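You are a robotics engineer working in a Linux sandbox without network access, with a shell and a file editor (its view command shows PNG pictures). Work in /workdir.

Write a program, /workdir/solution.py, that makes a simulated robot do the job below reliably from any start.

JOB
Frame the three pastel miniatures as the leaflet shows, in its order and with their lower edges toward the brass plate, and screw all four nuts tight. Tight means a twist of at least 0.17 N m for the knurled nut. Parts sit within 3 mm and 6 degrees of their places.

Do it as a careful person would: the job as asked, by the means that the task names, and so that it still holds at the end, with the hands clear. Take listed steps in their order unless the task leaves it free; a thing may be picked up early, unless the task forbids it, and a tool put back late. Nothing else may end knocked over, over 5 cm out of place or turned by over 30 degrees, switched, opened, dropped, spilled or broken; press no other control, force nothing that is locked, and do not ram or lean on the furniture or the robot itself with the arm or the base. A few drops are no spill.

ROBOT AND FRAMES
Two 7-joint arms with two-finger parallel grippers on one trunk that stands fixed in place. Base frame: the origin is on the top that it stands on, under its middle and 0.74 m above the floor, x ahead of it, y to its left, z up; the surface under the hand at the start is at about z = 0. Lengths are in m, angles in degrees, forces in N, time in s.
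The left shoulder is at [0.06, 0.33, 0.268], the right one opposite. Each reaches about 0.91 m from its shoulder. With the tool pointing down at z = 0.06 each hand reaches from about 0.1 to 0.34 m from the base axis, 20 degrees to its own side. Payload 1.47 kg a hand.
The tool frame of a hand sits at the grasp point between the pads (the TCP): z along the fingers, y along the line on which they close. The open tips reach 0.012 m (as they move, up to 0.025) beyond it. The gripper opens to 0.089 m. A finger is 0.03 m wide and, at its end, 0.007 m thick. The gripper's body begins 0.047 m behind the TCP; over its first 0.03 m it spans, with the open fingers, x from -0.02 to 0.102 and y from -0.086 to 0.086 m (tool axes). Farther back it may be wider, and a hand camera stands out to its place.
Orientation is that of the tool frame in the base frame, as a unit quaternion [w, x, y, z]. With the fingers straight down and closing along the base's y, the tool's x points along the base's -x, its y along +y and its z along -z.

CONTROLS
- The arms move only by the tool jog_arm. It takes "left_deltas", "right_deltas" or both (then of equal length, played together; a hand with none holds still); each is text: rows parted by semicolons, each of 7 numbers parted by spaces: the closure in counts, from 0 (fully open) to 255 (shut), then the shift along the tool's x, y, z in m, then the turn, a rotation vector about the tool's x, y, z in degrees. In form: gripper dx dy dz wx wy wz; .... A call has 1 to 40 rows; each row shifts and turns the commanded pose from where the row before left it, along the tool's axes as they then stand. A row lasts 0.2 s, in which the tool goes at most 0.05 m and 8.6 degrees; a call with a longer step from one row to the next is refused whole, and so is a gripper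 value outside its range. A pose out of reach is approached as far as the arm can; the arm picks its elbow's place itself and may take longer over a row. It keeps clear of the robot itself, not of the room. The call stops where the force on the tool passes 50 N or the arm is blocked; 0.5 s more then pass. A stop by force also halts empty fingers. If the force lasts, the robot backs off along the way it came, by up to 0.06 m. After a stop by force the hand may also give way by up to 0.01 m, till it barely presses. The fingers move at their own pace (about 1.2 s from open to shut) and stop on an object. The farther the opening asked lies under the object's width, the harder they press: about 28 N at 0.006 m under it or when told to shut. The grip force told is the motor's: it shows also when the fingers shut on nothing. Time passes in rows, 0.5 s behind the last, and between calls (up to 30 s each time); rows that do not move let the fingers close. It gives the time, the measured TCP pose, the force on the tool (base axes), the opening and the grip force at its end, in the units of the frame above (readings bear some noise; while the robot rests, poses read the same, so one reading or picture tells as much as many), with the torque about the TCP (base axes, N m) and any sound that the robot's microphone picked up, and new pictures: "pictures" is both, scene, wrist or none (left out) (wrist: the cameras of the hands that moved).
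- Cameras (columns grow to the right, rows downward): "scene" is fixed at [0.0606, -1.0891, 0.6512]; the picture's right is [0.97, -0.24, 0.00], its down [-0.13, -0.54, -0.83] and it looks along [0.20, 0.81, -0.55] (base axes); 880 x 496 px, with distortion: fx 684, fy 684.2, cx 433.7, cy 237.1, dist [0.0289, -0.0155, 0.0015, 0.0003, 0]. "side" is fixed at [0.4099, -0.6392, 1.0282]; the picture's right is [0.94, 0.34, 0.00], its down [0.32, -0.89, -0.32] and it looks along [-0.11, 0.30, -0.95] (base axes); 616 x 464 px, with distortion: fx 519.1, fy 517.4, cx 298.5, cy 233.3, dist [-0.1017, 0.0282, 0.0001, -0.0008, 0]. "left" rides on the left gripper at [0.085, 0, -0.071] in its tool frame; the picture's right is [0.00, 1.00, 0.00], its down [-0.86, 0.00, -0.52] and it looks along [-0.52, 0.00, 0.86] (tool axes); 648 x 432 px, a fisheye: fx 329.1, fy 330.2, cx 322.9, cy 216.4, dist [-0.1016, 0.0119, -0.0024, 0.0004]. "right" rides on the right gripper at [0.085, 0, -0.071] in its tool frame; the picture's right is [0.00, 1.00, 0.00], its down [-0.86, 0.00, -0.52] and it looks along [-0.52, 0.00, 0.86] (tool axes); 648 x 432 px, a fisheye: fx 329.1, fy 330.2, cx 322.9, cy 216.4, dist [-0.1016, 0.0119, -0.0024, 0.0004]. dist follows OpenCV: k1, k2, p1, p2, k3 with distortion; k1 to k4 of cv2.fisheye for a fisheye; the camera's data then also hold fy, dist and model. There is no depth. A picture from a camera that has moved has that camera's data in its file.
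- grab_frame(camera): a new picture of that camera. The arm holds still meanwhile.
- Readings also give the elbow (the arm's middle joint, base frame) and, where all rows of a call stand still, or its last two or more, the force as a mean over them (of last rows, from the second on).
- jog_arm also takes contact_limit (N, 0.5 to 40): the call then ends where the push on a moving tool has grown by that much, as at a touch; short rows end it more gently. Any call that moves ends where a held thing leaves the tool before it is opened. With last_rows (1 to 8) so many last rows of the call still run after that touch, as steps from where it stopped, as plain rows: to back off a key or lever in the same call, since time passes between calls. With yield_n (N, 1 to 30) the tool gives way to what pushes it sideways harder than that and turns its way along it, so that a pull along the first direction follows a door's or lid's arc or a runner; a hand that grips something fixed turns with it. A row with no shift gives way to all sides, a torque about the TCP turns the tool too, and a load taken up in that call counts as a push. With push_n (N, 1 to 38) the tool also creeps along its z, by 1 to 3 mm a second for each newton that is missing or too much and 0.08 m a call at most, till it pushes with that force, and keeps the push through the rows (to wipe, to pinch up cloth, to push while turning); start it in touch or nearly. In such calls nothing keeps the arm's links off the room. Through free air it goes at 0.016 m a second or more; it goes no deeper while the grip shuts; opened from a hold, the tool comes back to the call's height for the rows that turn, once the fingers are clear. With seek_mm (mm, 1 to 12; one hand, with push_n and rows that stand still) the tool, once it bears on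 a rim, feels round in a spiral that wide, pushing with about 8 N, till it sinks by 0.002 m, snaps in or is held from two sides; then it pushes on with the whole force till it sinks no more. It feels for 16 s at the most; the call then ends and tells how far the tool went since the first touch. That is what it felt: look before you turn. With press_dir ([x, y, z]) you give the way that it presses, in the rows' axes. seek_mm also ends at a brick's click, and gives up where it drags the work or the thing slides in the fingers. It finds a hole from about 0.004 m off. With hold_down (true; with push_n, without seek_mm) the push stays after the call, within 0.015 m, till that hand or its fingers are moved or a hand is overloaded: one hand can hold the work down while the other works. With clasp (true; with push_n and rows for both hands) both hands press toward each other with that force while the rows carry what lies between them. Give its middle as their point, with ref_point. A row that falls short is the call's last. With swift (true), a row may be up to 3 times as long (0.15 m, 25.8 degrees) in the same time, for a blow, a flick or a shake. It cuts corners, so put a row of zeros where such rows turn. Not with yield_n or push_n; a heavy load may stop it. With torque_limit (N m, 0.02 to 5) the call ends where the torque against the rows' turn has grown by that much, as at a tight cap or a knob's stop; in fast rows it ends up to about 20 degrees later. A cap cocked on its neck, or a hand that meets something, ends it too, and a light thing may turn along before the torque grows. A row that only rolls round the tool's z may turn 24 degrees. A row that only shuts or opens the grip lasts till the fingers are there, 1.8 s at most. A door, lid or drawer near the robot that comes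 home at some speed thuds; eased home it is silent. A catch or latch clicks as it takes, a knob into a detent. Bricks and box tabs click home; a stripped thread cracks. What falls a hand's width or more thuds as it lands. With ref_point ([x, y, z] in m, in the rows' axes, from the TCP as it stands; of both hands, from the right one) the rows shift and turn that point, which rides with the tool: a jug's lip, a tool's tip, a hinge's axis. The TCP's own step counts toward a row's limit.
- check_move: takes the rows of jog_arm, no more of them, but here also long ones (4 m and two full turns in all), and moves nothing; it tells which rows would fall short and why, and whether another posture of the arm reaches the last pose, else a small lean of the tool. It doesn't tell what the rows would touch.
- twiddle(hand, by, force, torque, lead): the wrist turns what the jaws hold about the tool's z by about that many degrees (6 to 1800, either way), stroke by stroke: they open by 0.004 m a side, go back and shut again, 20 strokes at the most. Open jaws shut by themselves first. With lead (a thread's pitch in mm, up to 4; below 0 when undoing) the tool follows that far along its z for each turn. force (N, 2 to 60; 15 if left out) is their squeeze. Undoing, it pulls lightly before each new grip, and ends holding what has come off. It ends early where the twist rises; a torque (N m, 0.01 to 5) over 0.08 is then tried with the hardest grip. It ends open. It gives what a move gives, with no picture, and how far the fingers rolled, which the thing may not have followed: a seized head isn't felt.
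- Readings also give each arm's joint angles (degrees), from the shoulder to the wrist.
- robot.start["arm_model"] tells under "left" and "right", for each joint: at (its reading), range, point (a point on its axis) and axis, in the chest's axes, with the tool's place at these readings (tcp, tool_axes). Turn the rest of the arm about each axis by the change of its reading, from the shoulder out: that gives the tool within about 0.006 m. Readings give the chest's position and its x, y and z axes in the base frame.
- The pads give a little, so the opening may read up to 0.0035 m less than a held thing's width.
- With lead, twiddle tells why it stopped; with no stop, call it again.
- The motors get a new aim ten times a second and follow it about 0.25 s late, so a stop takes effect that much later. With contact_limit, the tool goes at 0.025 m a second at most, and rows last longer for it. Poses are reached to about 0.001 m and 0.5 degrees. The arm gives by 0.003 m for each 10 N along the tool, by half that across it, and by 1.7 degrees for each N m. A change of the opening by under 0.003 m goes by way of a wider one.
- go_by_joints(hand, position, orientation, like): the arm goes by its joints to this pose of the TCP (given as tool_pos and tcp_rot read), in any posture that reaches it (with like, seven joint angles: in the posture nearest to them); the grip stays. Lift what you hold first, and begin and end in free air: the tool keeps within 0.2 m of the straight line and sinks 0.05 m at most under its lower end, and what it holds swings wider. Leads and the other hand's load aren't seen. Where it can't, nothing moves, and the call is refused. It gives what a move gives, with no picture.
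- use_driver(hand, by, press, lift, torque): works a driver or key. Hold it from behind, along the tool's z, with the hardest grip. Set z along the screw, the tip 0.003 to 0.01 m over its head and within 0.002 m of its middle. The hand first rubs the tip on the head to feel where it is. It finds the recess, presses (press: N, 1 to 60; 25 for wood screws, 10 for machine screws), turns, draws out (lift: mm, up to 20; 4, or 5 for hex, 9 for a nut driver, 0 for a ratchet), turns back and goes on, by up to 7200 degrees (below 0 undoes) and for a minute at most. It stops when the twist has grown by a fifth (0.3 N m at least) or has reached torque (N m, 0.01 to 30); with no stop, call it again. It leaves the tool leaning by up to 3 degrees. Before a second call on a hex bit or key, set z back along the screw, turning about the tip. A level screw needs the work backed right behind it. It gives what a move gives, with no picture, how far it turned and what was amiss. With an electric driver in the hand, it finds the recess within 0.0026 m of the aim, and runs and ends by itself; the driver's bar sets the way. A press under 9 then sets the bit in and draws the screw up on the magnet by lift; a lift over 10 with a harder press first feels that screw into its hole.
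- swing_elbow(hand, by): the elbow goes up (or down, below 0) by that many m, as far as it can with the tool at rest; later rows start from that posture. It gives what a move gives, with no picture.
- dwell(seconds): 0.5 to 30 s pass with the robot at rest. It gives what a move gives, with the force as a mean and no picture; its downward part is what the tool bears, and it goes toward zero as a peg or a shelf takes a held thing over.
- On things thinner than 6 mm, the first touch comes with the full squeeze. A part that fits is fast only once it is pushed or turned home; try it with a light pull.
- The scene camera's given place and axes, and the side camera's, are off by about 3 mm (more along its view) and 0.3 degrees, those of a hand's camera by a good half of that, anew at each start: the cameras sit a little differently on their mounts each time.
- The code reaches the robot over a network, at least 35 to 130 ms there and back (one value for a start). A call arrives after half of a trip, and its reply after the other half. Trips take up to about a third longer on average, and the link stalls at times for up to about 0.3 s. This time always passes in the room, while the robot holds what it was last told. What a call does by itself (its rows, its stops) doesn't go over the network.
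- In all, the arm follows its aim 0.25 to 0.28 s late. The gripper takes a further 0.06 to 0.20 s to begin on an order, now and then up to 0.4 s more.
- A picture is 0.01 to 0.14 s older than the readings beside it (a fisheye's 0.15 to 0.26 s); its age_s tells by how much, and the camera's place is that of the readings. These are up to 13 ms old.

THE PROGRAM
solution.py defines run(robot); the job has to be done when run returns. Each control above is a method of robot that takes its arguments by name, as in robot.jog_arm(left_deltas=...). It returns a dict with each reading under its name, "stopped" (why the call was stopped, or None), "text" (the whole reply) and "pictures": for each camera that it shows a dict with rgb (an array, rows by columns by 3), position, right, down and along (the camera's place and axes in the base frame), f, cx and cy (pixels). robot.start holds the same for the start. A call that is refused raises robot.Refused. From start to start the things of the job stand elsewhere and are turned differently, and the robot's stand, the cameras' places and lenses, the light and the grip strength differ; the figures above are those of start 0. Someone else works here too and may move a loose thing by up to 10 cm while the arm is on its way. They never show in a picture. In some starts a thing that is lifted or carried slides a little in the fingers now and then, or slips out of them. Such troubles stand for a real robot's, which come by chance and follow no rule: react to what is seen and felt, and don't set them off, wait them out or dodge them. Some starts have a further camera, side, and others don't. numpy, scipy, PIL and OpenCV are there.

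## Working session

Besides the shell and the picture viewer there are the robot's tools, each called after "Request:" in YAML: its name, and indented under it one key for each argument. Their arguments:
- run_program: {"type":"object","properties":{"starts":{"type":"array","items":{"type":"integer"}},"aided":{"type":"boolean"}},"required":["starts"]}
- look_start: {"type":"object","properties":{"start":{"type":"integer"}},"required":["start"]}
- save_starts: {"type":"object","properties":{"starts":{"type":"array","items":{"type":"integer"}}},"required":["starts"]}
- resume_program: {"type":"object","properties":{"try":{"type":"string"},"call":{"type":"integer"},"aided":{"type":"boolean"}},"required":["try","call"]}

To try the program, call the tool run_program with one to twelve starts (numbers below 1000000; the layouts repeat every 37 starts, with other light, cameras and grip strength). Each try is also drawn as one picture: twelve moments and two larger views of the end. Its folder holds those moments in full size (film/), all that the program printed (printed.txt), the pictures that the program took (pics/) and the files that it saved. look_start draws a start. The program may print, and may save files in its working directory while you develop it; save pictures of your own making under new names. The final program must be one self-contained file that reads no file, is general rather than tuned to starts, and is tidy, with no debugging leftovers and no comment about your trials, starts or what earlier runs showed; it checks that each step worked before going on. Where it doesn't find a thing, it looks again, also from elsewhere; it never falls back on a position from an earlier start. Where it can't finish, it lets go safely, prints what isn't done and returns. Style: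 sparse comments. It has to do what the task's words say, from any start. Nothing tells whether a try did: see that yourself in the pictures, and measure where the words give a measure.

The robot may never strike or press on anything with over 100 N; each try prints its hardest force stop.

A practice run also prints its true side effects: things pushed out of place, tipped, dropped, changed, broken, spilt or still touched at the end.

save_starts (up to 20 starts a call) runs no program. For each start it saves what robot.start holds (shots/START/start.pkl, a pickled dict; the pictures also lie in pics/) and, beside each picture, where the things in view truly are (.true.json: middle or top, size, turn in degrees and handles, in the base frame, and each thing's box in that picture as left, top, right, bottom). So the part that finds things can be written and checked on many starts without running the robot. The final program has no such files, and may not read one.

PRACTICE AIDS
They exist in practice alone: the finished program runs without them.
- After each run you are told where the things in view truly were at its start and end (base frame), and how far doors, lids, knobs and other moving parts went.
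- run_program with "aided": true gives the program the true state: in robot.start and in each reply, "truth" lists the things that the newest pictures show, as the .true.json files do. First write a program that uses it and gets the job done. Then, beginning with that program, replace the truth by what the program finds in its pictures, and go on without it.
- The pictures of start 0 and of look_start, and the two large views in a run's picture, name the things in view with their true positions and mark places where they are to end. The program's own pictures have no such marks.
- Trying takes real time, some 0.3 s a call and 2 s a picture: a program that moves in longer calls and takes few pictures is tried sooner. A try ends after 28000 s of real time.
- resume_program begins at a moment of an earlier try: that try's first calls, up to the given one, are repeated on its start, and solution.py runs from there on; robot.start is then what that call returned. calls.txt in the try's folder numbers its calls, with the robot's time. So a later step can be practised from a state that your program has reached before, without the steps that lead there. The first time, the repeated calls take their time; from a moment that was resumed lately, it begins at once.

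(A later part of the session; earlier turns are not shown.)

View /workdir/runs/047_start237788/film.png

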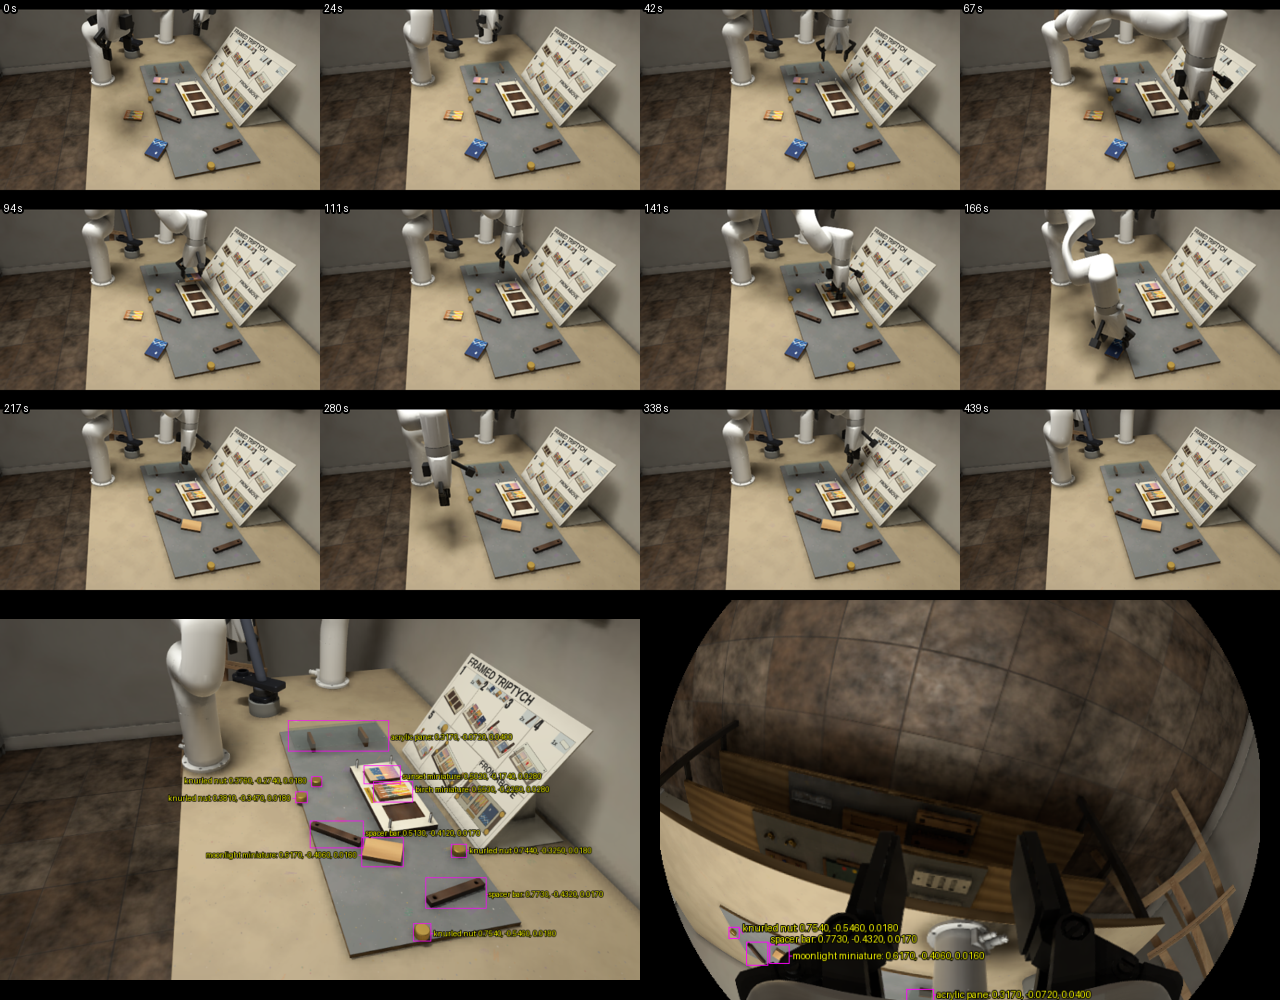

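```bash
cd /workdir && sed -n 1,520p solution.py
```

```text
"""Frames three miniatures: sets them into their windows, adds the spacer bars and the pane, tightens the nuts."""
import collections
import contextlib
import copy
import itertools

import cv2
import numpy as np
from scipy.spatial import ConvexHull
from scipy.spatial.transform import Rotation

X, Y, Z = np.eye(3)

# Lengths in m, angles in degrees. A part's origin is the middle of its top face, with x across it and y
# toward its upper edge. The frame's origin is on its mat: x along the windows, y away from the brass plate.
SIZE = {"miniature": (0.054, 0.076, 0.011), "bar": (0.018, 0.116, 0.013), "edgewise bar": (0.013, 0.116, 0.018),
        "nut": (0.025, 0.025, 0.016), "pane": (0.26, 0.12, 0.004), "frame": (0.26, 0.12, 0.015)}
ORDER = ("sunset", "birch", "moonlight")
NEEDED = {**dict.fromkeys(ORDER, 1), "bar": 2, "pane": 1, "nut": 4}
BOARD_TOP, MAT_TOP, REST_TOP, STUD_TOP = 0.010, 0.025, 0.038, 0.050
WINDOW_X, WINDOW_Y, WINDOW_HALF, WINDOW_DEPTH = (-0.072, 0.0, 0.072), 0.004, (0.029, 0.040), 0.003
STUDS = np.array([[-0.119, -0.045], [0.119, 0.045], [0.119, -0.045], [-0.119, 0.045]])
BOARD_MIDDLE, BOARD_HALF = np.array([0, -0.055]), np.array([0.38, 0.15])
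PANE_STAND = (-0.275, -0.055)
OPEN = 0.0889
THREAD_PITCH, THREAD_TURNS, TWIST = 0.001, 6, 0.24


class Trouble(Exception):
    """A step did not go as planned; whoever catches it looks again."""


# ---------------------------------------------------------------- geometry

def unit(v):
    v = np.asarray(v, float)
    return v / np.maximum(np.linalg.norm(v, axis=-1, keepdims=True), 1e-12)


def rot(axis, degrees):
    return cv2.Rodrigues(unit(axis) * np.radians(degrees))[0]


def rotvec(R):
    return Rotation.from_matrix(R).as_rotvec()


def from_axes(x, y, z):
    return Rotation.from_matrix(np.c_[x, y, z]).as_matrix()


def pose(p=(0, 0, 0), R=None):
    T = np.eye(4)
    T[:3, 3] = p
    if R is not None:
        T[:3, :3] = R
    return T


def inv(T):
    return pose(-T[:3, :3].T @ T[:3, 3], T[:3, :3].T)


def apply(T, points):
    return np.asarray(points, float) @ T[:3, :3].T + T[:3, 3]


def twist(x):
    return pose(x[:3], cv2.Rodrigues(np.array(x[3:6], float))[0])


def shifted(T, d):
    return pose(d) @ T


def raised(T, height):
    return shifted(T, height * Z)


def turned_about(point, axis, degrees):
    return pose(point, rot(axis, degrees)) @ pose(-np.asarray(point, float))


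def heading(v):
    return np.degrees(np.arctan2(v[1], v[0]))


def wrapped(degrees):
    return (degrees + 180) % 360 - 180


def tilt_of(T):
    return np.degrees(np.arccos(np.clip(T[2, 2], -1, 1)))


def level(T, z):
    return pose([T[0, 3], T[1, 3], z], rot(Z, heading(T[:3, 0])))


def gap(A, B):
    return np.linalg.norm(A[:3, 3] - B[:3, 3]), np.degrees(np.linalg.norm(rotvec(A[:3, :3].T @ B[:3, :3])))


def between(A, B, share):
    turn = rotvec(A[:3, :3].T @ B[:3, :3])
    return pose(A[:3, 3] + share * (B[:3, 3] - A[:3, 3]), A[:3, :3] @ cv2.Rodrigues(share * turn)[0])


def downward(yaw):
    """Tool pointing down with its camera toward the given heading."""
    return rot(Z, yaw) @ np.diag([1.0, -1.0, -1.0])


def sheet(T, half_x, half_y, step):
    """Grid of points on the xy plane of T: the first index runs along x, the second along y."""
    x, y = (np.arange(-round(h / step), round(h / step) + 1) * step for h in (half_x, half_y))
    return apply(T, np.stack(np.broadcast_arrays(x[:, None], y[None, :], 0.0), -1))


def capsule(a, b, radius, n):
    """Balls, as rows of x, y, z, radius, from a to b."""
    return np.c_[np.linspace(a, b, n), np.full(n, radius)]


def placed(T, balls):
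    return np.c_[apply(T, balls[:, :3]), balls[:, 3]]


def box(T, size):
    """A box that hangs from the top face at T."""
    half = np.array(size) / 2
    return inv(T @ pose([0, 0, -half[2]])), half


def block(T, low, high):
    low, high = np.array(low, float), np.array(high, float)
    return inv(T @ pose((low + high) / 2)), (high - low) / 2


def in_boxes(points, boxes):
    """The points in each box's own axes, and the boxes' half sizes."""
    back, half = (np.array(column) for column in zip(*boxes))
    return points @ back[:, :3, :3].transpose(0, 2, 1) + back[:, None, :3, 3], half[:, None]


def room_to_boxes(balls, boxes):
    local, half = in_boxes(balls[:, :3], boxes)
    d = np.abs(local) - half
    return (np.linalg.norm(np.maximum(d, 0), axis=2) + np.minimum(d.max(2), 0) - balls[:, 3]).min()


def room_to_balls(a, b):
    squares = (a[:, :3] ** 2).sum(1)[:, None] + (b[:, :3] ** 2).sum(1) - 2 * a[:, :3] @ b[:, :3].T
    return (np.sqrt(np.maximum(squares, 0)) - a[:, None, 3] - b[:, 3]).min()


def crossings(start, way, half):
    """Where rays enter and leave boxes, in lengths of the way."""
    ends = np.stack([(-half - start) / (way + 1e-12), (half - start) / (way + 1e-12)])
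    return ends.min(0).max(2), ends.max(0).min(2)


def behind(eye, points, boxes):
    local, half = in_boxes(np.vstack([eye, points]), boxes)
    enter, leave = crossings(local[:, :1], local[:, 1:] - local[:, :1], half)
    return ((enter < leave) & (enter < 0.995) & (leave > 0)).any(0)


def heights(points, boxes):
    """The height of the topmost box at each point."""
    local, half = in_boxes(np.vstack([0 * Z, Z, points * [1, 1, 0]]), boxes)
    enter, leave = crossings(local[:, 2:], local[:, 1:2] - local[:, :1], half)
    return np.where(enter < leave, leave, 0).max(0)


def settled(foot, middle, half_height, boxes):
    """The pose of a body's middle once its foot, points about the origin, has come to rest on the boxes."""
    up = Z
    for _ in range(2):
        under = middle - half_height * up
        points = under + foot - np.outer(foot @ up, up)
        points[:, 2] = heights(points, boxes)
        if np.ptp(points[:, 2]) < 1e-4:
            return pose([*middle[:2], points[0, 2] + half_height])
        planes = ConvexHull(np.vstack([points, middle - Z])).equations
        planes = planes[planes[:, 2] > 0.01]
        tops = -(planes[:, :2] @ middle[:2] + planes[:, 3]) / planes[:, 2]
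        up = unit(planes[tops.argmin(), :3] * [1, 1, 0] + max(planes[tops.argmin(), 2], 0.7) * Z)
    lean = rot(np.cross(Z, up), np.degrees(np.arccos(min(up[2], 1))))
    return pose([*middle[:2], tops.min() + half_height / up[2]], lean)


# ---------------------------------------------------------------- the robot's shape

class Chain:
    def __init__(self, model, chest):
        self.at = np.radians(model["at"])
        self.low, self.high = (np.radians(model["range"]) + [0.05, -0.05]).T
        self.points = apply(chest, model["point"])
        self.axes = unit(np.array(model["axis"]) @ chest[:3, :3].T)
        self.tool = chest @ pose(model["tcp"], from_axes(*model["tool_axes"]))
        self.cross = np.array([np.cross(np.eye(3), a) for a in self.axes])
        self.square = self.cross @ self.cross
        self.shoulder = self.points[0]
        self.mirror = np.sign(self.axes[0][2])
        self.hub = np.array([[*(self.points[1] + rot(Z, a) @ [0.06, 0, 0]), 0.062] for a in range(0, 360, 20)])

    def forward(self, q):
        d = (q - self.at)[:, None, None]
        steps = np.tile(np.eye(4), (7, 1, 1))
        steps[:, :3, :3] += np.sin(d) * self.cross + (1 - np.cos(d)) * self.square
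        steps[:, :3, 3] = self.points - np.einsum("nij,nj->ni", steps[:, :3, :3], self.points)
        for i in range(1, 7):
            steps[i] = steps[i - 1] @ steps[i]
        points = np.einsum("nij,nj->ni", steps[:, :3, :3], self.points) + steps[:, :3, 3]
        return steps[6] @ self.tool, points, np.einsum("nij,nj->ni", steps[:, :3, :3], self.axes)

    def solve(self, T, seed):
        q, best = np.clip(seed, self.low, self.high), []
        for _ in range(40):
            now, points, axes = self.forward(q)
            e = np.r_[T[:3, 3] - now[:3, 3], 0.3 * cv2.Rodrigues(T[:3, :3] @ now[:3, :3].T)[0].ravel()]
            best.append(np.linalg.norm(e))
            if best[-1] < 3e-4:
                return q
            if len(best) > 6 and best[-1] > 0.85 * best[-6]:
                break
            J = np.vstack([np.cross(axes, now[:3, 3] - points).T, 0.3 * axes.T])
            for _ in range(2):
                step = J.T @ np.linalg.solve(J @ J.T + (1e-5 + 0.02 * best[-1]) * np.eye(6), e)
                stuck = (q + step < self.low) | (q + step > self.high)
                if not stuck.any():
                    break
                J = J * np.where(stuck, 0.05, 1)
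            q = np.clip(q + step / max(1, np.abs(step).max() / 0.5), self.low, self.high)
        return None

    def seeds(self, T):
        """Joint angles to start a search from: the elbow up first, then swung aside."""
        wrist = T[:3, 3] - 0.27 * T[:3, 2] - self.shoulder
        if not 0.15 < np.linalg.norm(wrist) < 0.76:
            return
        ahead, span = heading(wrist), np.hypot(*wrist[:2])
        for elbow, bent in itertools.product((0, 30, -30, 60, -60, 90, -90), (1, -1)):
            q = np.radians([self.mirror * ahead - 0.5 * elbow, np.interp(span, [0.2, 0.45, 0.7], [-5, 15, 60]), elbow,
                            np.interp(span, [0.2, 0.5, 0.7], [165, 125, 70]), 0, 0, 0])
            straight, _, axes = self.forward(q)
            bend = bent * np.cross(axes[5], straight[:3, 2])
            q[4] = np.arctan2(np.cross(axes[4], bend) @ T[:3, 2], bend @ T[:3, 2])
            if abs(q[4]) > 2.1:
                continue
            q[5] = bent * np.arccos(np.clip(straight[:3, 2] @ T[:3, 2], -1, 1))
            R = self.forward(q)[0][:3, :3].T @ T[:3, :3]
            q[6] = self.mirror * np.arctan2(R[1, 0] - R[0, 1], R[0, 0] + R[1, 1])
            yield q

    def arcs(self, A, B):
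        """Runs of tool poses from A to B that swing round the shoulder and turn mainly about the vertical."""
        foot, turn = self.shoulder * [1, 1, 0], Rotation.from_matrix(B[:3, :3] @ A[:3, :3].T).as_quat()
        ends = np.array([[np.hypot(*p[:2]), heading(p), p[2]] for p in (A[:3, 3] - foot, B[:3, 3] - foot)])
        swing = ends[1, 1] - ends[0, 1]
        twisted = wrapped(2 * np.degrees(np.arctan2(turn[2], turn[3])) - swing)
        for (wider, higher), roll in itertools.product(((0, 0), (0, 0.05), (0.08, 0.03), (-0.08, 0.05), (0, 0.12)),
                                                       (twisted, twisted - np.copysign(360, twisted))):
            n = int(max(abs(swing + roll) / 14, abs(roll) / 14, abs(swing) / 6, gap(A, B)[0] / 0.035, 6))
            tipping, run = pose(R=rot(Z, -swing - roll) @ B[:3, :3]), []
            for share in np.arange(1, n) / n:
                bow = min(1, 4 * share, 4 - 4 * share)
                span, bearing, z = ends[0] + share * (ends[1] - ends[0]) + [bow * wider, 0, bow * higher]
                run.append(pose(foot + rot(Z, bearing) @ [span, 0, z],
                                rot(Z, share * (swing + roll)) @ between(A, tipping, share)[:3, :3]))
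            yield run + [B]

    def balls(self, q):
        """The links from the foot to the wrist."""
        T, p, a = self.forward(q)
        up, fore, side = unit(p[2] - p[1]), self.mirror * a[4], self.mirror * a
        wrist = p[6] - T[:3, 2] * (T[:3, 2] @ (p[6] - p[5]))
        bend = p[5] - 0.19 * fore
        ends = np.array([p[0] - 0.26 * Z, p[0], p[1], p[1] + 0.06 * side[1], p[1] + 0.06 * side[1] + 0.07 * up, p[2],
                         p[3], p[3] - 0.07 * side[3], p[3] - 0.07 * side[3], bend, bend, p[5] - 0.045 * side[5],
                         p[5], wrist, wrist, T[:3, 3] - 0.16 * T[:3, 2]])
        link = LINKS[:, 0].astype(int)
        return T, np.c_[ends[2 * link] + LINKS[:, 1:2] * (ends[2 * link + 1] - ends[2 * link]), LINKS[:, 2]]


LINKS = np.array([(link, share, radius) for link, (radius, n) in enumerate(
    [(0.055, 7), (0.062, 2), (0.06, 5), (0.058, 2), (0.055, 4), (0.045, 6), (0.046, 3), (0.043, 3)])
    for share in np.linspace(0, 1, n)])
MAST = np.vstack([capsule([0, 0, 0.1], [-0.155, 0, 0.72], 0.022, 22), [[0.012, 0, 0.01, 0.052], [-0.1, 0, 0.9, 0.15]],
                  capsule([-0.09, 0, 0.09], [0.06, 0, 0.09], 0.035, 6)])
MOUNT = pose([0.085, 0, -0.071], from_axes([0, 1, 0], [-0.8564, 0, -0.5163], [-0.5163, 0, 0.8564]))


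def linkage(opening):
    return np.arcsin((np.clip(opening, 0, OPEN) / 2 - 0.009) / 0.055)


def reach(opening):
    """How far the finger tips stand out beyond the TCP."""
    return 0.055 * np.cos(linkage(opening)) - 0.0298


def hand_balls(opening):
    """Fingers, gripper body and camera in the tool frame."""
    tip, pad, knee = reach(opening), opening / 2, linkage(opening) + 0.452
    half = [capsule([-0.0115, pad + 0.0035, tip - back], [0.0115, pad + 0.0035, tip - back], 0.0035, 5)
            for back in (0.0035, 0.009, 0.015)]
    half.append(capsule([-0.0125, pad + 0.006, tip - 0.001], [0.0125, pad + 0.006, tip - 0.001], 0.001, 3))
    half += [capsule([-0.008, pad + 0.007, tip - back], [0.008, pad + 0.007, tip - back], 0.007, 3)
             for back in (0.024, 0.034)]
    half.append(capsule([-0.008, pad + 0.018, tip - 0.05], [0.008, pad + 0.018, tip - 0.05], 0.011, 2))
    y, z = 0.035 + 0.0503 * np.sin(knee), 0.0503 * np.cos(knee) - 0.0909
    half.append(capsule([-0.01, y, z], [0.01, y, z], 0.0065, 3))
    half.append(capsule([0, 0.016, -0.1], [0, 0.008, -0.15], 0.037, 3))
    half = np.vstack(half)
    return np.vstack([half, half * [1, -1, 1, 1], capsule([0.089, 0, -0.078], [0.045, 0, -0.14], 0.019, 4),
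                      [[0.089, 0.008, -0.075, 0.019], [0.089, -0.008, -0.075, 0.019], [-0.05, 0, -0.15, 0.028]]])


def part_balls(kind):
    w, l, t = SIZE[kind]
    if kind == "nut":
        return np.array([[0.005 * np.cos(a), 0.005 * np.sin(a), -t / 2, t / 2] for a in np.arange(6) * np.pi / 3])
    d = min(w, t)
    x, y, z = (np.linspace(-1, 1, int(np.ceil(s / 0.02)) + 1 if s > d else 1) * (s - d) / 2 for s in (w, l, t))
    return np.array([[a, b, c - t / 2, d / 2] for a in x for b in y for c in z])


# ---------------------------------------------------------------- cameras

class View:
    def __init__(self, picture, T=None):
        self.rgb = np.ascontiguousarray(picture["rgb"][..., :3]).astype(np.float32)
        given = pose(picture["position"], from_axes(picture["right"], picture["down"], picture["along"]))
        self.T = given if T is None else T
        self.focal = np.array([picture["f"], picture.get("fy", picture["f"])])
        self.middle = np.array([picture["cx"], picture["cy"]])
        self.k = np.r_[picture.get("dist", []), np.zeros(5)]
        self.fisheye = picture.get("model") == "fisheye"
        self.usable = np.zeros(self.rgb.shape[:2], np.uint8)
        self.usable[3:-3, 3:-3] = 1
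        if self.fisheye:
            rows, columns = np.indices(self.usable.shape)
            self.usable[np.hypot(columns - self.middle[0], rows - self.middle[1]) > 0.92 * self.focal[0]] = 0
            self.usable[rows > self.middle[1] + 0.51 * self.focal[1]] = 0

    @property
    def eye(self):
        return self.T[:3, 3]

    def project(self, points):
        c, k = (np.asarray(points, float) - self.eye) @ self.T[:3, :3], self.k
        r = np.maximum(np.hypot(c[..., 0], c[..., 1]), 1e-9)
        angle = np.arctan2(r, c[..., 2])
        if self.fisheye:
            t = np.minimum(angle, 1.4)
            flat = c[..., :2] * (t * np.polyval([k[3], k[2], k[1], k[0], 1], t * t) / r)[..., None]
        else:
            flat = c[..., :2] * (np.tan(np.minimum(angle, 0.9)) / r)[..., None]
            x, y = flat[..., 0], flat[..., 1]
            r2 = x * x + y * y
            flat = flat * np.polyval([k[4], k[1], k[0], 1], r2)[..., None] + np.stack(
                [2 * k[2] * x * y + k[3] * (r2 + 2 * x * x), k[2] * (r2 + 2 * y * y) + 2 * k[3] * x * y], -1)
        return flat * self.focal + self.middle

    def sample(self, pixels, image=None):
        image = self.rgb if image is None else image
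        grid = pixels.reshape(len(pixels), -1, 2).astype(np.float32)
        out = cv2.remap(image, grid, None, cv2.INTER_LINEAR, borderMode=cv2.BORDER_CONSTANT)
        return out.reshape(pixels.shape[:-1] + image.shape[2:])

    def shows(self, pixels):
        return self.sample(pixels, self.usable) > 0

    def blank(self, balls):
        """Marks what these balls hide as unusable."""
        way = balls[:, :3] - self.eye
        distance = np.linalg.norm(way, axis=1)
        ahead = (way @ self.T[:3, 2] > 0.2 * distance) & (distance > 1.3 * balls[:, 3])
        across = unit(np.cross(way, self.T[:3, 2] + 1e-3))
        turn = np.linspace(0, 2 * np.pi, 12, endpoint=False)[:, None, None]
        rim = np.cos(turn) * across + np.sin(turn) * np.cross(unit(way), across)
        rim = self.project(balls[:, :3] + rim * (1.05 * balls[:, 3:] + 0.0025))
        for i in np.flatnonzero(ahead):
            cv2.fillConvexPoly(self.usable, np.int32(np.round(rim[:, i])), 0)
        self.usable = cv2.morphologyEx(self.usable, cv2.MORPH_OPEN, np.ones((15, 15), np.uint8))

    def without(self, solids):
        """A copy in which these solids, each spanned by points, are unusable."""
        view = copy.copy(self)
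        view.usable = self.usable.copy()
        for points in solids:
            cv2.fillConvexPoly(view.usable, cv2.convexHull(np.int32(np.round(self.project(points)))), 0)
        return view


# ---------------------------------------------------------------- fitting outlines to pictures
# An outline maps the eye's place to points on a thing's visible edges, the edges' directions and the way out.

def rectangle(x, y, half_x, half_y, z=0.0, step=0.004):
    rows = []
    for out, along, a, b in ((X, Y, half_x, half_y), (Y, X, half_y, half_x)):
        for side in (1, -1):
            rows += [[[x, y, z] + side * a * out + s * along, along, side * out]
                     for s in np.linspace(0.003 - b, b - 0.003, int(2 * b / step))]
    return np.array(rows)


MAT_EDGES = np.vstack([rectangle(0, 0, *np.array(SIZE["frame"][:2]) / 2, step=0.005)]
                      + [rectangle(x, WINDOW_Y, *WINDOW_HALF, step=0.005) * [[1], [1], [-1]] for x in WINDOW_X]
                      + [rectangle(0, -0.0485, 0.03, 0.0065, 0.0007, 0.003) * [[1], [1], [-1]]])


def mat_outline(eye):
    return MAT_EDGES


BOARD_EDGES = rectangle(*BOARD_MIDDLE, *BOARD_HALF, BOARD_TOP, 0.012)


def board_outline(eye):
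    return BOARD_EDGES


LEAFLET_SLOPE = rot(X, 60)
LEAFLET_EDGES = rectangle(0, 0.1485, 0.21, 0.1485, step=0.006)
LEAFLET_EDGES = LEAFLET_EDGES[LEAFLET_EDGES[:, 0, 1] < 0.2] @ LEAFLET_SLOPE.T


def leaflet_outline(eye):
    return LEAFLET_EDGES


def circle(x, y, z, radius, n=20):
    turn = np.linspace(0, 2 * np.pi, n, endpoint=False)
    out = np.c_[np.cos(turn), np.sin(turn), 0 * turn]
    return np.stack([[x, y, z] + radius * out, np.cross(Z, out), out], 1)


def box_outline(size, marks=()):
    half, edges = np.array(size) / 2, []
    for (a, b, c), sb, sc in itertools.product(((0, 1, 2), (1, 0, 2), (2, 0, 1)), (1, -1), (1, -1)):
        along, out = np.eye(3)[a], sb * np.eye(3)[b] + sc * np.eye(3)[c]
        steps = np.linspace(0.0025 - half[a], half[a] - 0.0025, int(size[a] / (0.003 if size[a] > 0.03 else 0.002)) - 1)
        edges.append((b, sb, c, sc, np.array([[out * half + s * along - half[2] * Z, along, out] for s in steps])))

    def outline(eye):
        e = eye + half[2] * Z
        facing = [(int(sb * e[b] > half[b]) + int(sc * e[c] > half[c]), c == 2 and sc == 1, rows)
                  for b, sb, c, sc, rows in edges]
        return np.vstack([rows for front, top, rows in facing if front == 1 or (front == 2 and top)] + list(marks))
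    return outline


NUT_RIMS = [circle(0, 0, z, radius, 48) for radius, z in ((0.011, 0), (0.0125, -0.002), (0.0125, -0.014),
                                                          (0.0095, -0.016))]


def nut_outline(eye):
    r, out = SIZE["nut"][0] / 2, NUT_RIMS[0][:, 2]
    faces, rows = [Z, 4 * out + 3 * Z, out, 2 * out - 3 * Z, -Z], []
    for i, rim in enumerate(NUT_RIMS):
        before, after = (((eye - rim[:, 0]) * face).sum(1) > 0 for face in faces[i:i + 2])
        edges = np.stack([rim[:, 0], rim[:, 1], unit(faces[i]) + unit(faces[i + 1])], 1)
        rows.append(edges[(before != after) | (before & (i == 0))])
    if np.hypot(*eye[:2]) > 3 * r:
        for side in (1, -1):
            n = rot(Z, heading(eye) + side * np.degrees(np.arccos(r / np.hypot(*eye[:2])))) @ X
            rows.append([[r * n + z * Z, Z, n] for z in np.linspace(-0.003, -0.013, 6)])
    return np.vstack(rows)


OUTLINES = {"miniature": box_outline(SIZE["miniature"]), "nut": nut_outline,
            "bar": box_outline(SIZE["bar"], [circle(0, y, 0, 0.0049) for y in STUDS[:2, 1]]),
            "edgewise bar": box_outline(SIZE["edgewise bar"])}


PANE_EDGES = np.vstack([rectangle(0, 0, *np.array(SIZE["pane"][:2]) / 2)]
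                       + [circle(*stud, 0, 0.0039, 12) * [[1], [1], [-1]] for stud in STUDS])


def pane_outline(eye):
    return PANE_EDGES


def far_edge_outline(eye):
    return PANE_EDGES[PANE_EDGES[:, 0, 1] > SIZE["pane"][1] / 2 - 0.001]


def outline_at(T, outline):
    """The outline of a thing that stands at T."""
    def moved(eye):
        edges = outline(apply(inv(T), eye)) @ T[:3, :3].T
        edges[:, 0] += T[:3, 3]
        return edges
    return moved


def other_colour(inside, outside):
    return np.linalg.norm(inside - outside, axis=-1) / np.sqrt(3)


def whiter_inside(inside, outside):
    return np.maximum(inside[..., 2] - outside[..., 2], 0)


def brighter_inside(inside, outside):
    return np.maximum(inside.mean(-1) - outside.mean(-1), 0)


def veiled_inside(inside, outside):
    return np.maximum((inside - outside) @ [-1.67, 2.33, 0.33], 0)


def find_edges(view, T, outline, contrast, radius, hiders):
    """For each visible outline point: its place, the pixel shift per m of its motion, the contrast across it."""
    edges = outline(apply(inv(T), view.eye))
    points, along, out = apply(T, edges[:, 0]), edges[:, 1] @ T[:3, :3].T, edges[:, 2] @ T[:3, :3].T
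    pixels = view.project(points)
```

```bash
cd /workdir && wc -l dev/p*.py && cat dev/p6_hand.py
```

```text
    30 dev/p0_head.py
   160 dev/p1_geom.py
   137 dev/p2_kin.py
    68 dev/p3_cam.py
   248 dev/p4_fit.py
   178 dev/p5_parts.py
   229 dev/p6_hand.py
   267 dev/p7_bench.py
   248 dev/p7_scout.py
   461 dev/p8_handle.py
   352 dev/p9_job.py
  2378 total


# ---------------------------------------------------------------- one arm and its hand

class Hand:
    def __init__(self, robot, side, readings):
        self.robot, self.side, self.readings = robot, side, readings
        self.chain = Chain(robot.start["arm_model"][side],
                           pose(readings["chest position"], np.array(readings["chest axes"]).T))
        self.mount, self.aim, self.asked = MOUNT, self.pose, OPEN
        self.load = self.hold = self.grip = self.waits = None
        self.parked = False

    def read(self, name):
        return self.readings[f"{self.side}_{name}"]

    @property
    def pose(self):
        w, x, y, z = self.read("tcp_rot")
        return pose(self.read("tool_pos"), Rotation.from_quat([x, y, z, w]).as_matrix())

    @property
    def joints(self):
        return np.radians(self.read("joint angles"))

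    @property
    def holds(self):
        return self.read("gripper_force") > 5 and self.read("opening") > self.asked + 0.0015

    def shape(self):
        """The hand and its load in the tool frame."""
        balls = hand_balls(self.read("opening"))
        return np.vstack([balls, placed(self.hold, part_balls(self.load.kind))]) if self.load else balls

    def balls(self, opaque=False):
        shape = hand_balls(self.read("opening")) if opaque and self.load and self.load.kind == "pane" else self.shape()
        return np.vstack([self.chain.balls(self.joints)[1], placed(self.pose, shape)])

    def call(self, control, **arguments):
        try:
            reply = getattr(self.robot, control)(**arguments)
        except self.robot.Refused as refusal:
            raise Trouble(f"{control} was refused: {refusal}")
        self.readings.update(reply)
        if self.load and not self.holds:
            part, self.load, self.aim = self.load, None, self.pose
            part.T = self.pose @ self.hold
            raise Trouble(f"the {part.name} slipped out of the fingers")
        return reply

    def rest(self):
        """Lets the arm come to rest; where it has missed its aim, the next move makes up for that."""
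        self.call("dwell", seconds=0.5)
        distance, angle = gap(self.aim, self.pose)
        if distance > 0.0012 or angle > 0.8:
            self.aim = self.pose

    def arrive(self, goal, reply):
        self.aim = self.pose if reply["stopped"] else goal
        distance, angle = gap(goal, self.pose)
        if distance > 0.004 or angle > 2.5:
            self.rest()
            distance, angle = gap(goal, self.pose)
        if reply["stopped"] or distance > 0.012 or angle > 5:
            raise Trouble(reply["stopped"] or f"the {self.side} hand fell short")

    @staticmethod
    def row(start, goal, opening):
        closure, step = int(np.clip(round((OPEN - opening) / 0.0003496), 0, 255)), inv(start) @ goal
        return f"{closure} " + " ".join(f"{v:.6f}" for v in np.r_[step[:3, 3], np.degrees(rotvec(step[:3, :3]))])

    def rows(self, start, goal, opening, step):
        distance, angle = gap(start, goal)
        n = int(max(1, np.ceil(distance / step), np.ceil(angle / min(8, 600 * step))))
        poses = [between(start, goal, i / n) for i in range(n + 1)]
        return [self.row(a, b, opening) for a, b in zip(poses, poses[1:])]

    def reaches(self, poses):
        """Whether the robot itself finds all these poses in reach, one after the other."""
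        rows = [self.row(a, b, self.asked) for a, b in zip([self.aim] + poses, poses)]
        return "fall short" not in self.call("check_move", **{f"{self.side}_deltas": "; ".join(rows[:40])})["text"]

    def follow(self, path, step=0.02):
        """Goes through pairs of tool pose and opening."""
        rows, start, self.parked = [], self.aim, False
        for goal, opening in path:
            rows += self.rows(start, goal, opening, step)
            start, self.asked = goal, opening
        for i in range(0, len(rows), 40):
            reply = self.call("jog_arm", **{f"{self.side}_deltas": "; ".join(rows[i:i + 40])})
            if reply["stopped"]:
                break
        self.arrive(start, reply)

    def move(self, *poses, step=0.02):
        self.follow([(T, self.asked) for T in poses], step)

    def feel(self, goal, force, step=0.002):
        """Goes toward the goal until something pushes back; tells how far short of it that was."""
        way, self.parked = goal[:3, 3] - self.aim[:3, 3], False
        rows = self.rows(self.aim, goal, self.asked, max(step, np.linalg.norm(way) / 39))[:40]
        reply = self.call("jog_arm", contact_limit=force, **{f"{self.side}_deltas": "; ".join(rows)})
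        if not reply["stopped"]:
            self.arrive(goal, reply)
        short = float(np.clip((goal[:3, 3] - self.pose[:3, 3]) @ unit(way), 1e-6, np.linalg.norm(way)))
        if not reply["stopped"]:
            return short if short > 0.004 else 0.0
        self.aim = between(goal, self.aim, short / np.linalg.norm(way))
        return short

    def press(self, force, rows):
        """Pushes straight down, giving way to all sides, so that a part finds its own way onto a stud."""
        self.call("jog_arm", push_n=force, yield_n=1, press_dir=(-self.aim[2, :3]).tolist(),
                  **{f"{self.side}_deltas": "; ".join(self.rows(self.aim, self.aim, self.asked, 0.02) * rows)})
        self.aim = self.pose

    def strain(self):
        self.call("dwell", seconds=0.6)
        return np.r_[self.read("ft_force"), self.read("wrist_torque")]

    def open(self, opening, rows=1):
        if self.load and opening > self.asked:
            self.load.T, self.load = self.pose @ self.hold, None
        self.follow([(self.aim, min(opening, OPEN))] * rows)

    def swing(self, q, goal):
        x, y, z, w = Rotation.from_matrix(goal[:3, :3]).as_quat().tolist()
        self.parked = False
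        self.arrive(goal, self.call("go_by_joints", hand=self.side, position=goal[:3, 3].tolist(),
                                    orientation=[w, x, y, z], like=np.degrees(q).tolist()))

    def look(self):
        self.rest()
        view = View(self.robot.grab_frame(camera=self.side)["pictures"][self.side], self.pose @ self.mount)
        view.tool = self.pose
        view.blank(placed(self.pose, hand_balls(self.read("opening"))))
        return view


class Space:
    """What one arm has to keep clear of, and how it gets about in between."""

    def __init__(self, hand, balls, boxes):
        self.chain, self.boxes = hand.chain, boxes
        self.balls = np.vstack([MAST, balls])
        self.foot = hand.chain.balls(hand.joints)[1][:7]

    def tool_room(self, T, shape):
        balls = placed(T, shape)
        return min(room_to_boxes(balls, self.boxes), room_to_balls(balls, np.vstack([self.balls, self.foot])) - 0.01)

    def arm_room(self, q, shape, margin):
        T, links = self.chain.balls(q)
        hand = placed(T, shape)
        return min(room_to_boxes(links[7:], self.boxes) - 0.015, room_to_boxes(hand, self.boxes) - margin,
                   room_to_balls(np.vstack([links[9:], hand]), self.balls) - 0.012,
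                   room_to_balls(np.vstack([links[22:], hand]), links[:13]) - 0.012)

    def follow(self, q, poses):
        """The joint angles at each pose, when the arm goes on from q by small moves."""
        run = [q]
        for T in poses:
            run.append(self.chain.solve(T, run[-1]))
            if run[-1] is None or np.abs(run[-1] - run[-2]).max() > 0.8:
                return None
        return run

    def serves(self, q, poses, shape):
        run = self.follow(q, poses)
        return run is not None and all(self.arm_room(later, shape, -1) >= 0 for later in run[1:])

    def postures(self, poses, shape, margin=0.01):
        """Joint angles for the first pose from which the others follow by small moves."""
        if self.tool_room(poses[0], shape) >= margin:
            for seed in self.chain.seeds(poses[0]):
                q = self.chain.solve(poses[0], seed)
                if q is not None and self.arm_room(q, shape, margin) >= 0 and self.serves(q, poses[1:], shape):
                    yield q

    def posture(self, poses, shape):
        return next(self.postures(poses, shape), None)

    def ease(self, q, poses):
        """The least room on such a run, counting the joints' distance from their stops too."""
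        return min(min(self.arm_room(now, hand_balls(OPEN), -1), 0.2 * (now - self.chain.low).min(),
                       0.2 * (self.chain.high - now).min()) for now in self.follow(q, poses))

    def carry(self, q, start, poses, shape):
        """A run of tool poses that takes a load from start to the first pose, and the joint angles at its end."""
        if self.posture(poses, shape) is not None:
            slack = min(0, self.arm_room(q, shape, 0.008) - 0.002)
            for path in self.chain.arcs(start, poses[0]):
                run = self.follow(q, path)
                if (run and self.serves(run[-1], poses[1:], shape)
                        and all(self.arm_room(now, shape, 0.008) >= slack for now in run[1:])):
                    return path, run[-1]
        return None

    def route(self, start, end, shape):
        """Joint angles to go through, each leg a straight and nearly level run of the joints."""
        slack = min(0, self.arm_room(start, shape, 0.008) - 0.002)

        def clear(a, b):
            n = int(np.abs(b - a).max() / 0.05) + 2
            return all(self.arm_room(a + (b - a) * s, shape, 0.008) >= slack
                       for s in sorted(np.arange(1, n) / n, key=lambda s: abs(s - 0.5)))

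        def lifted(q, height):
            above = self.chain.solve(raised(self.chain.forward(q)[0], height), q)
            return q if above is None else above

        def detour(spread):
            return np.clip((start + end) / 2 + random.normal(0, spread, 7), self.chain.low, self.chain.high)

        random = np.random.default_rng(0)
        ways = itertools.chain([[]], ([lifted(start, h), lifted(end, h)] for h in (0.04, 0.1, 0.18)),
                               ([lifted(start, 0.06), detour(0.2 + 0.005 * i), lifted(end, 0.06)] for i in range(120)))
        for way in ways:
            stops = [start, *way, end]
            if all(clear(a, b) for a, b in zip(stops, stops[1:])):
                return [q for a, b in zip(stops, stops[1:]) for q in self.legs(a, b)]
        return None

    def legs(self, a, b):
        ends = [self.chain.forward(q)[0][:3, 3] for q in (a, b)]
        middle = self.chain.forward((a + b) / 2)[0][:3, 3]
        if (np.linalg.norm(middle - np.mean(ends, 0)) > 0.1 or middle[2] < min(ends[0][2], ends[1][2]) - 0.02):
            return self.legs(a, (a + b) / 2) + self.legs((a + b) / 2, b)
        return [b] if np.abs(b - a).max() > 1e-6 else []
```

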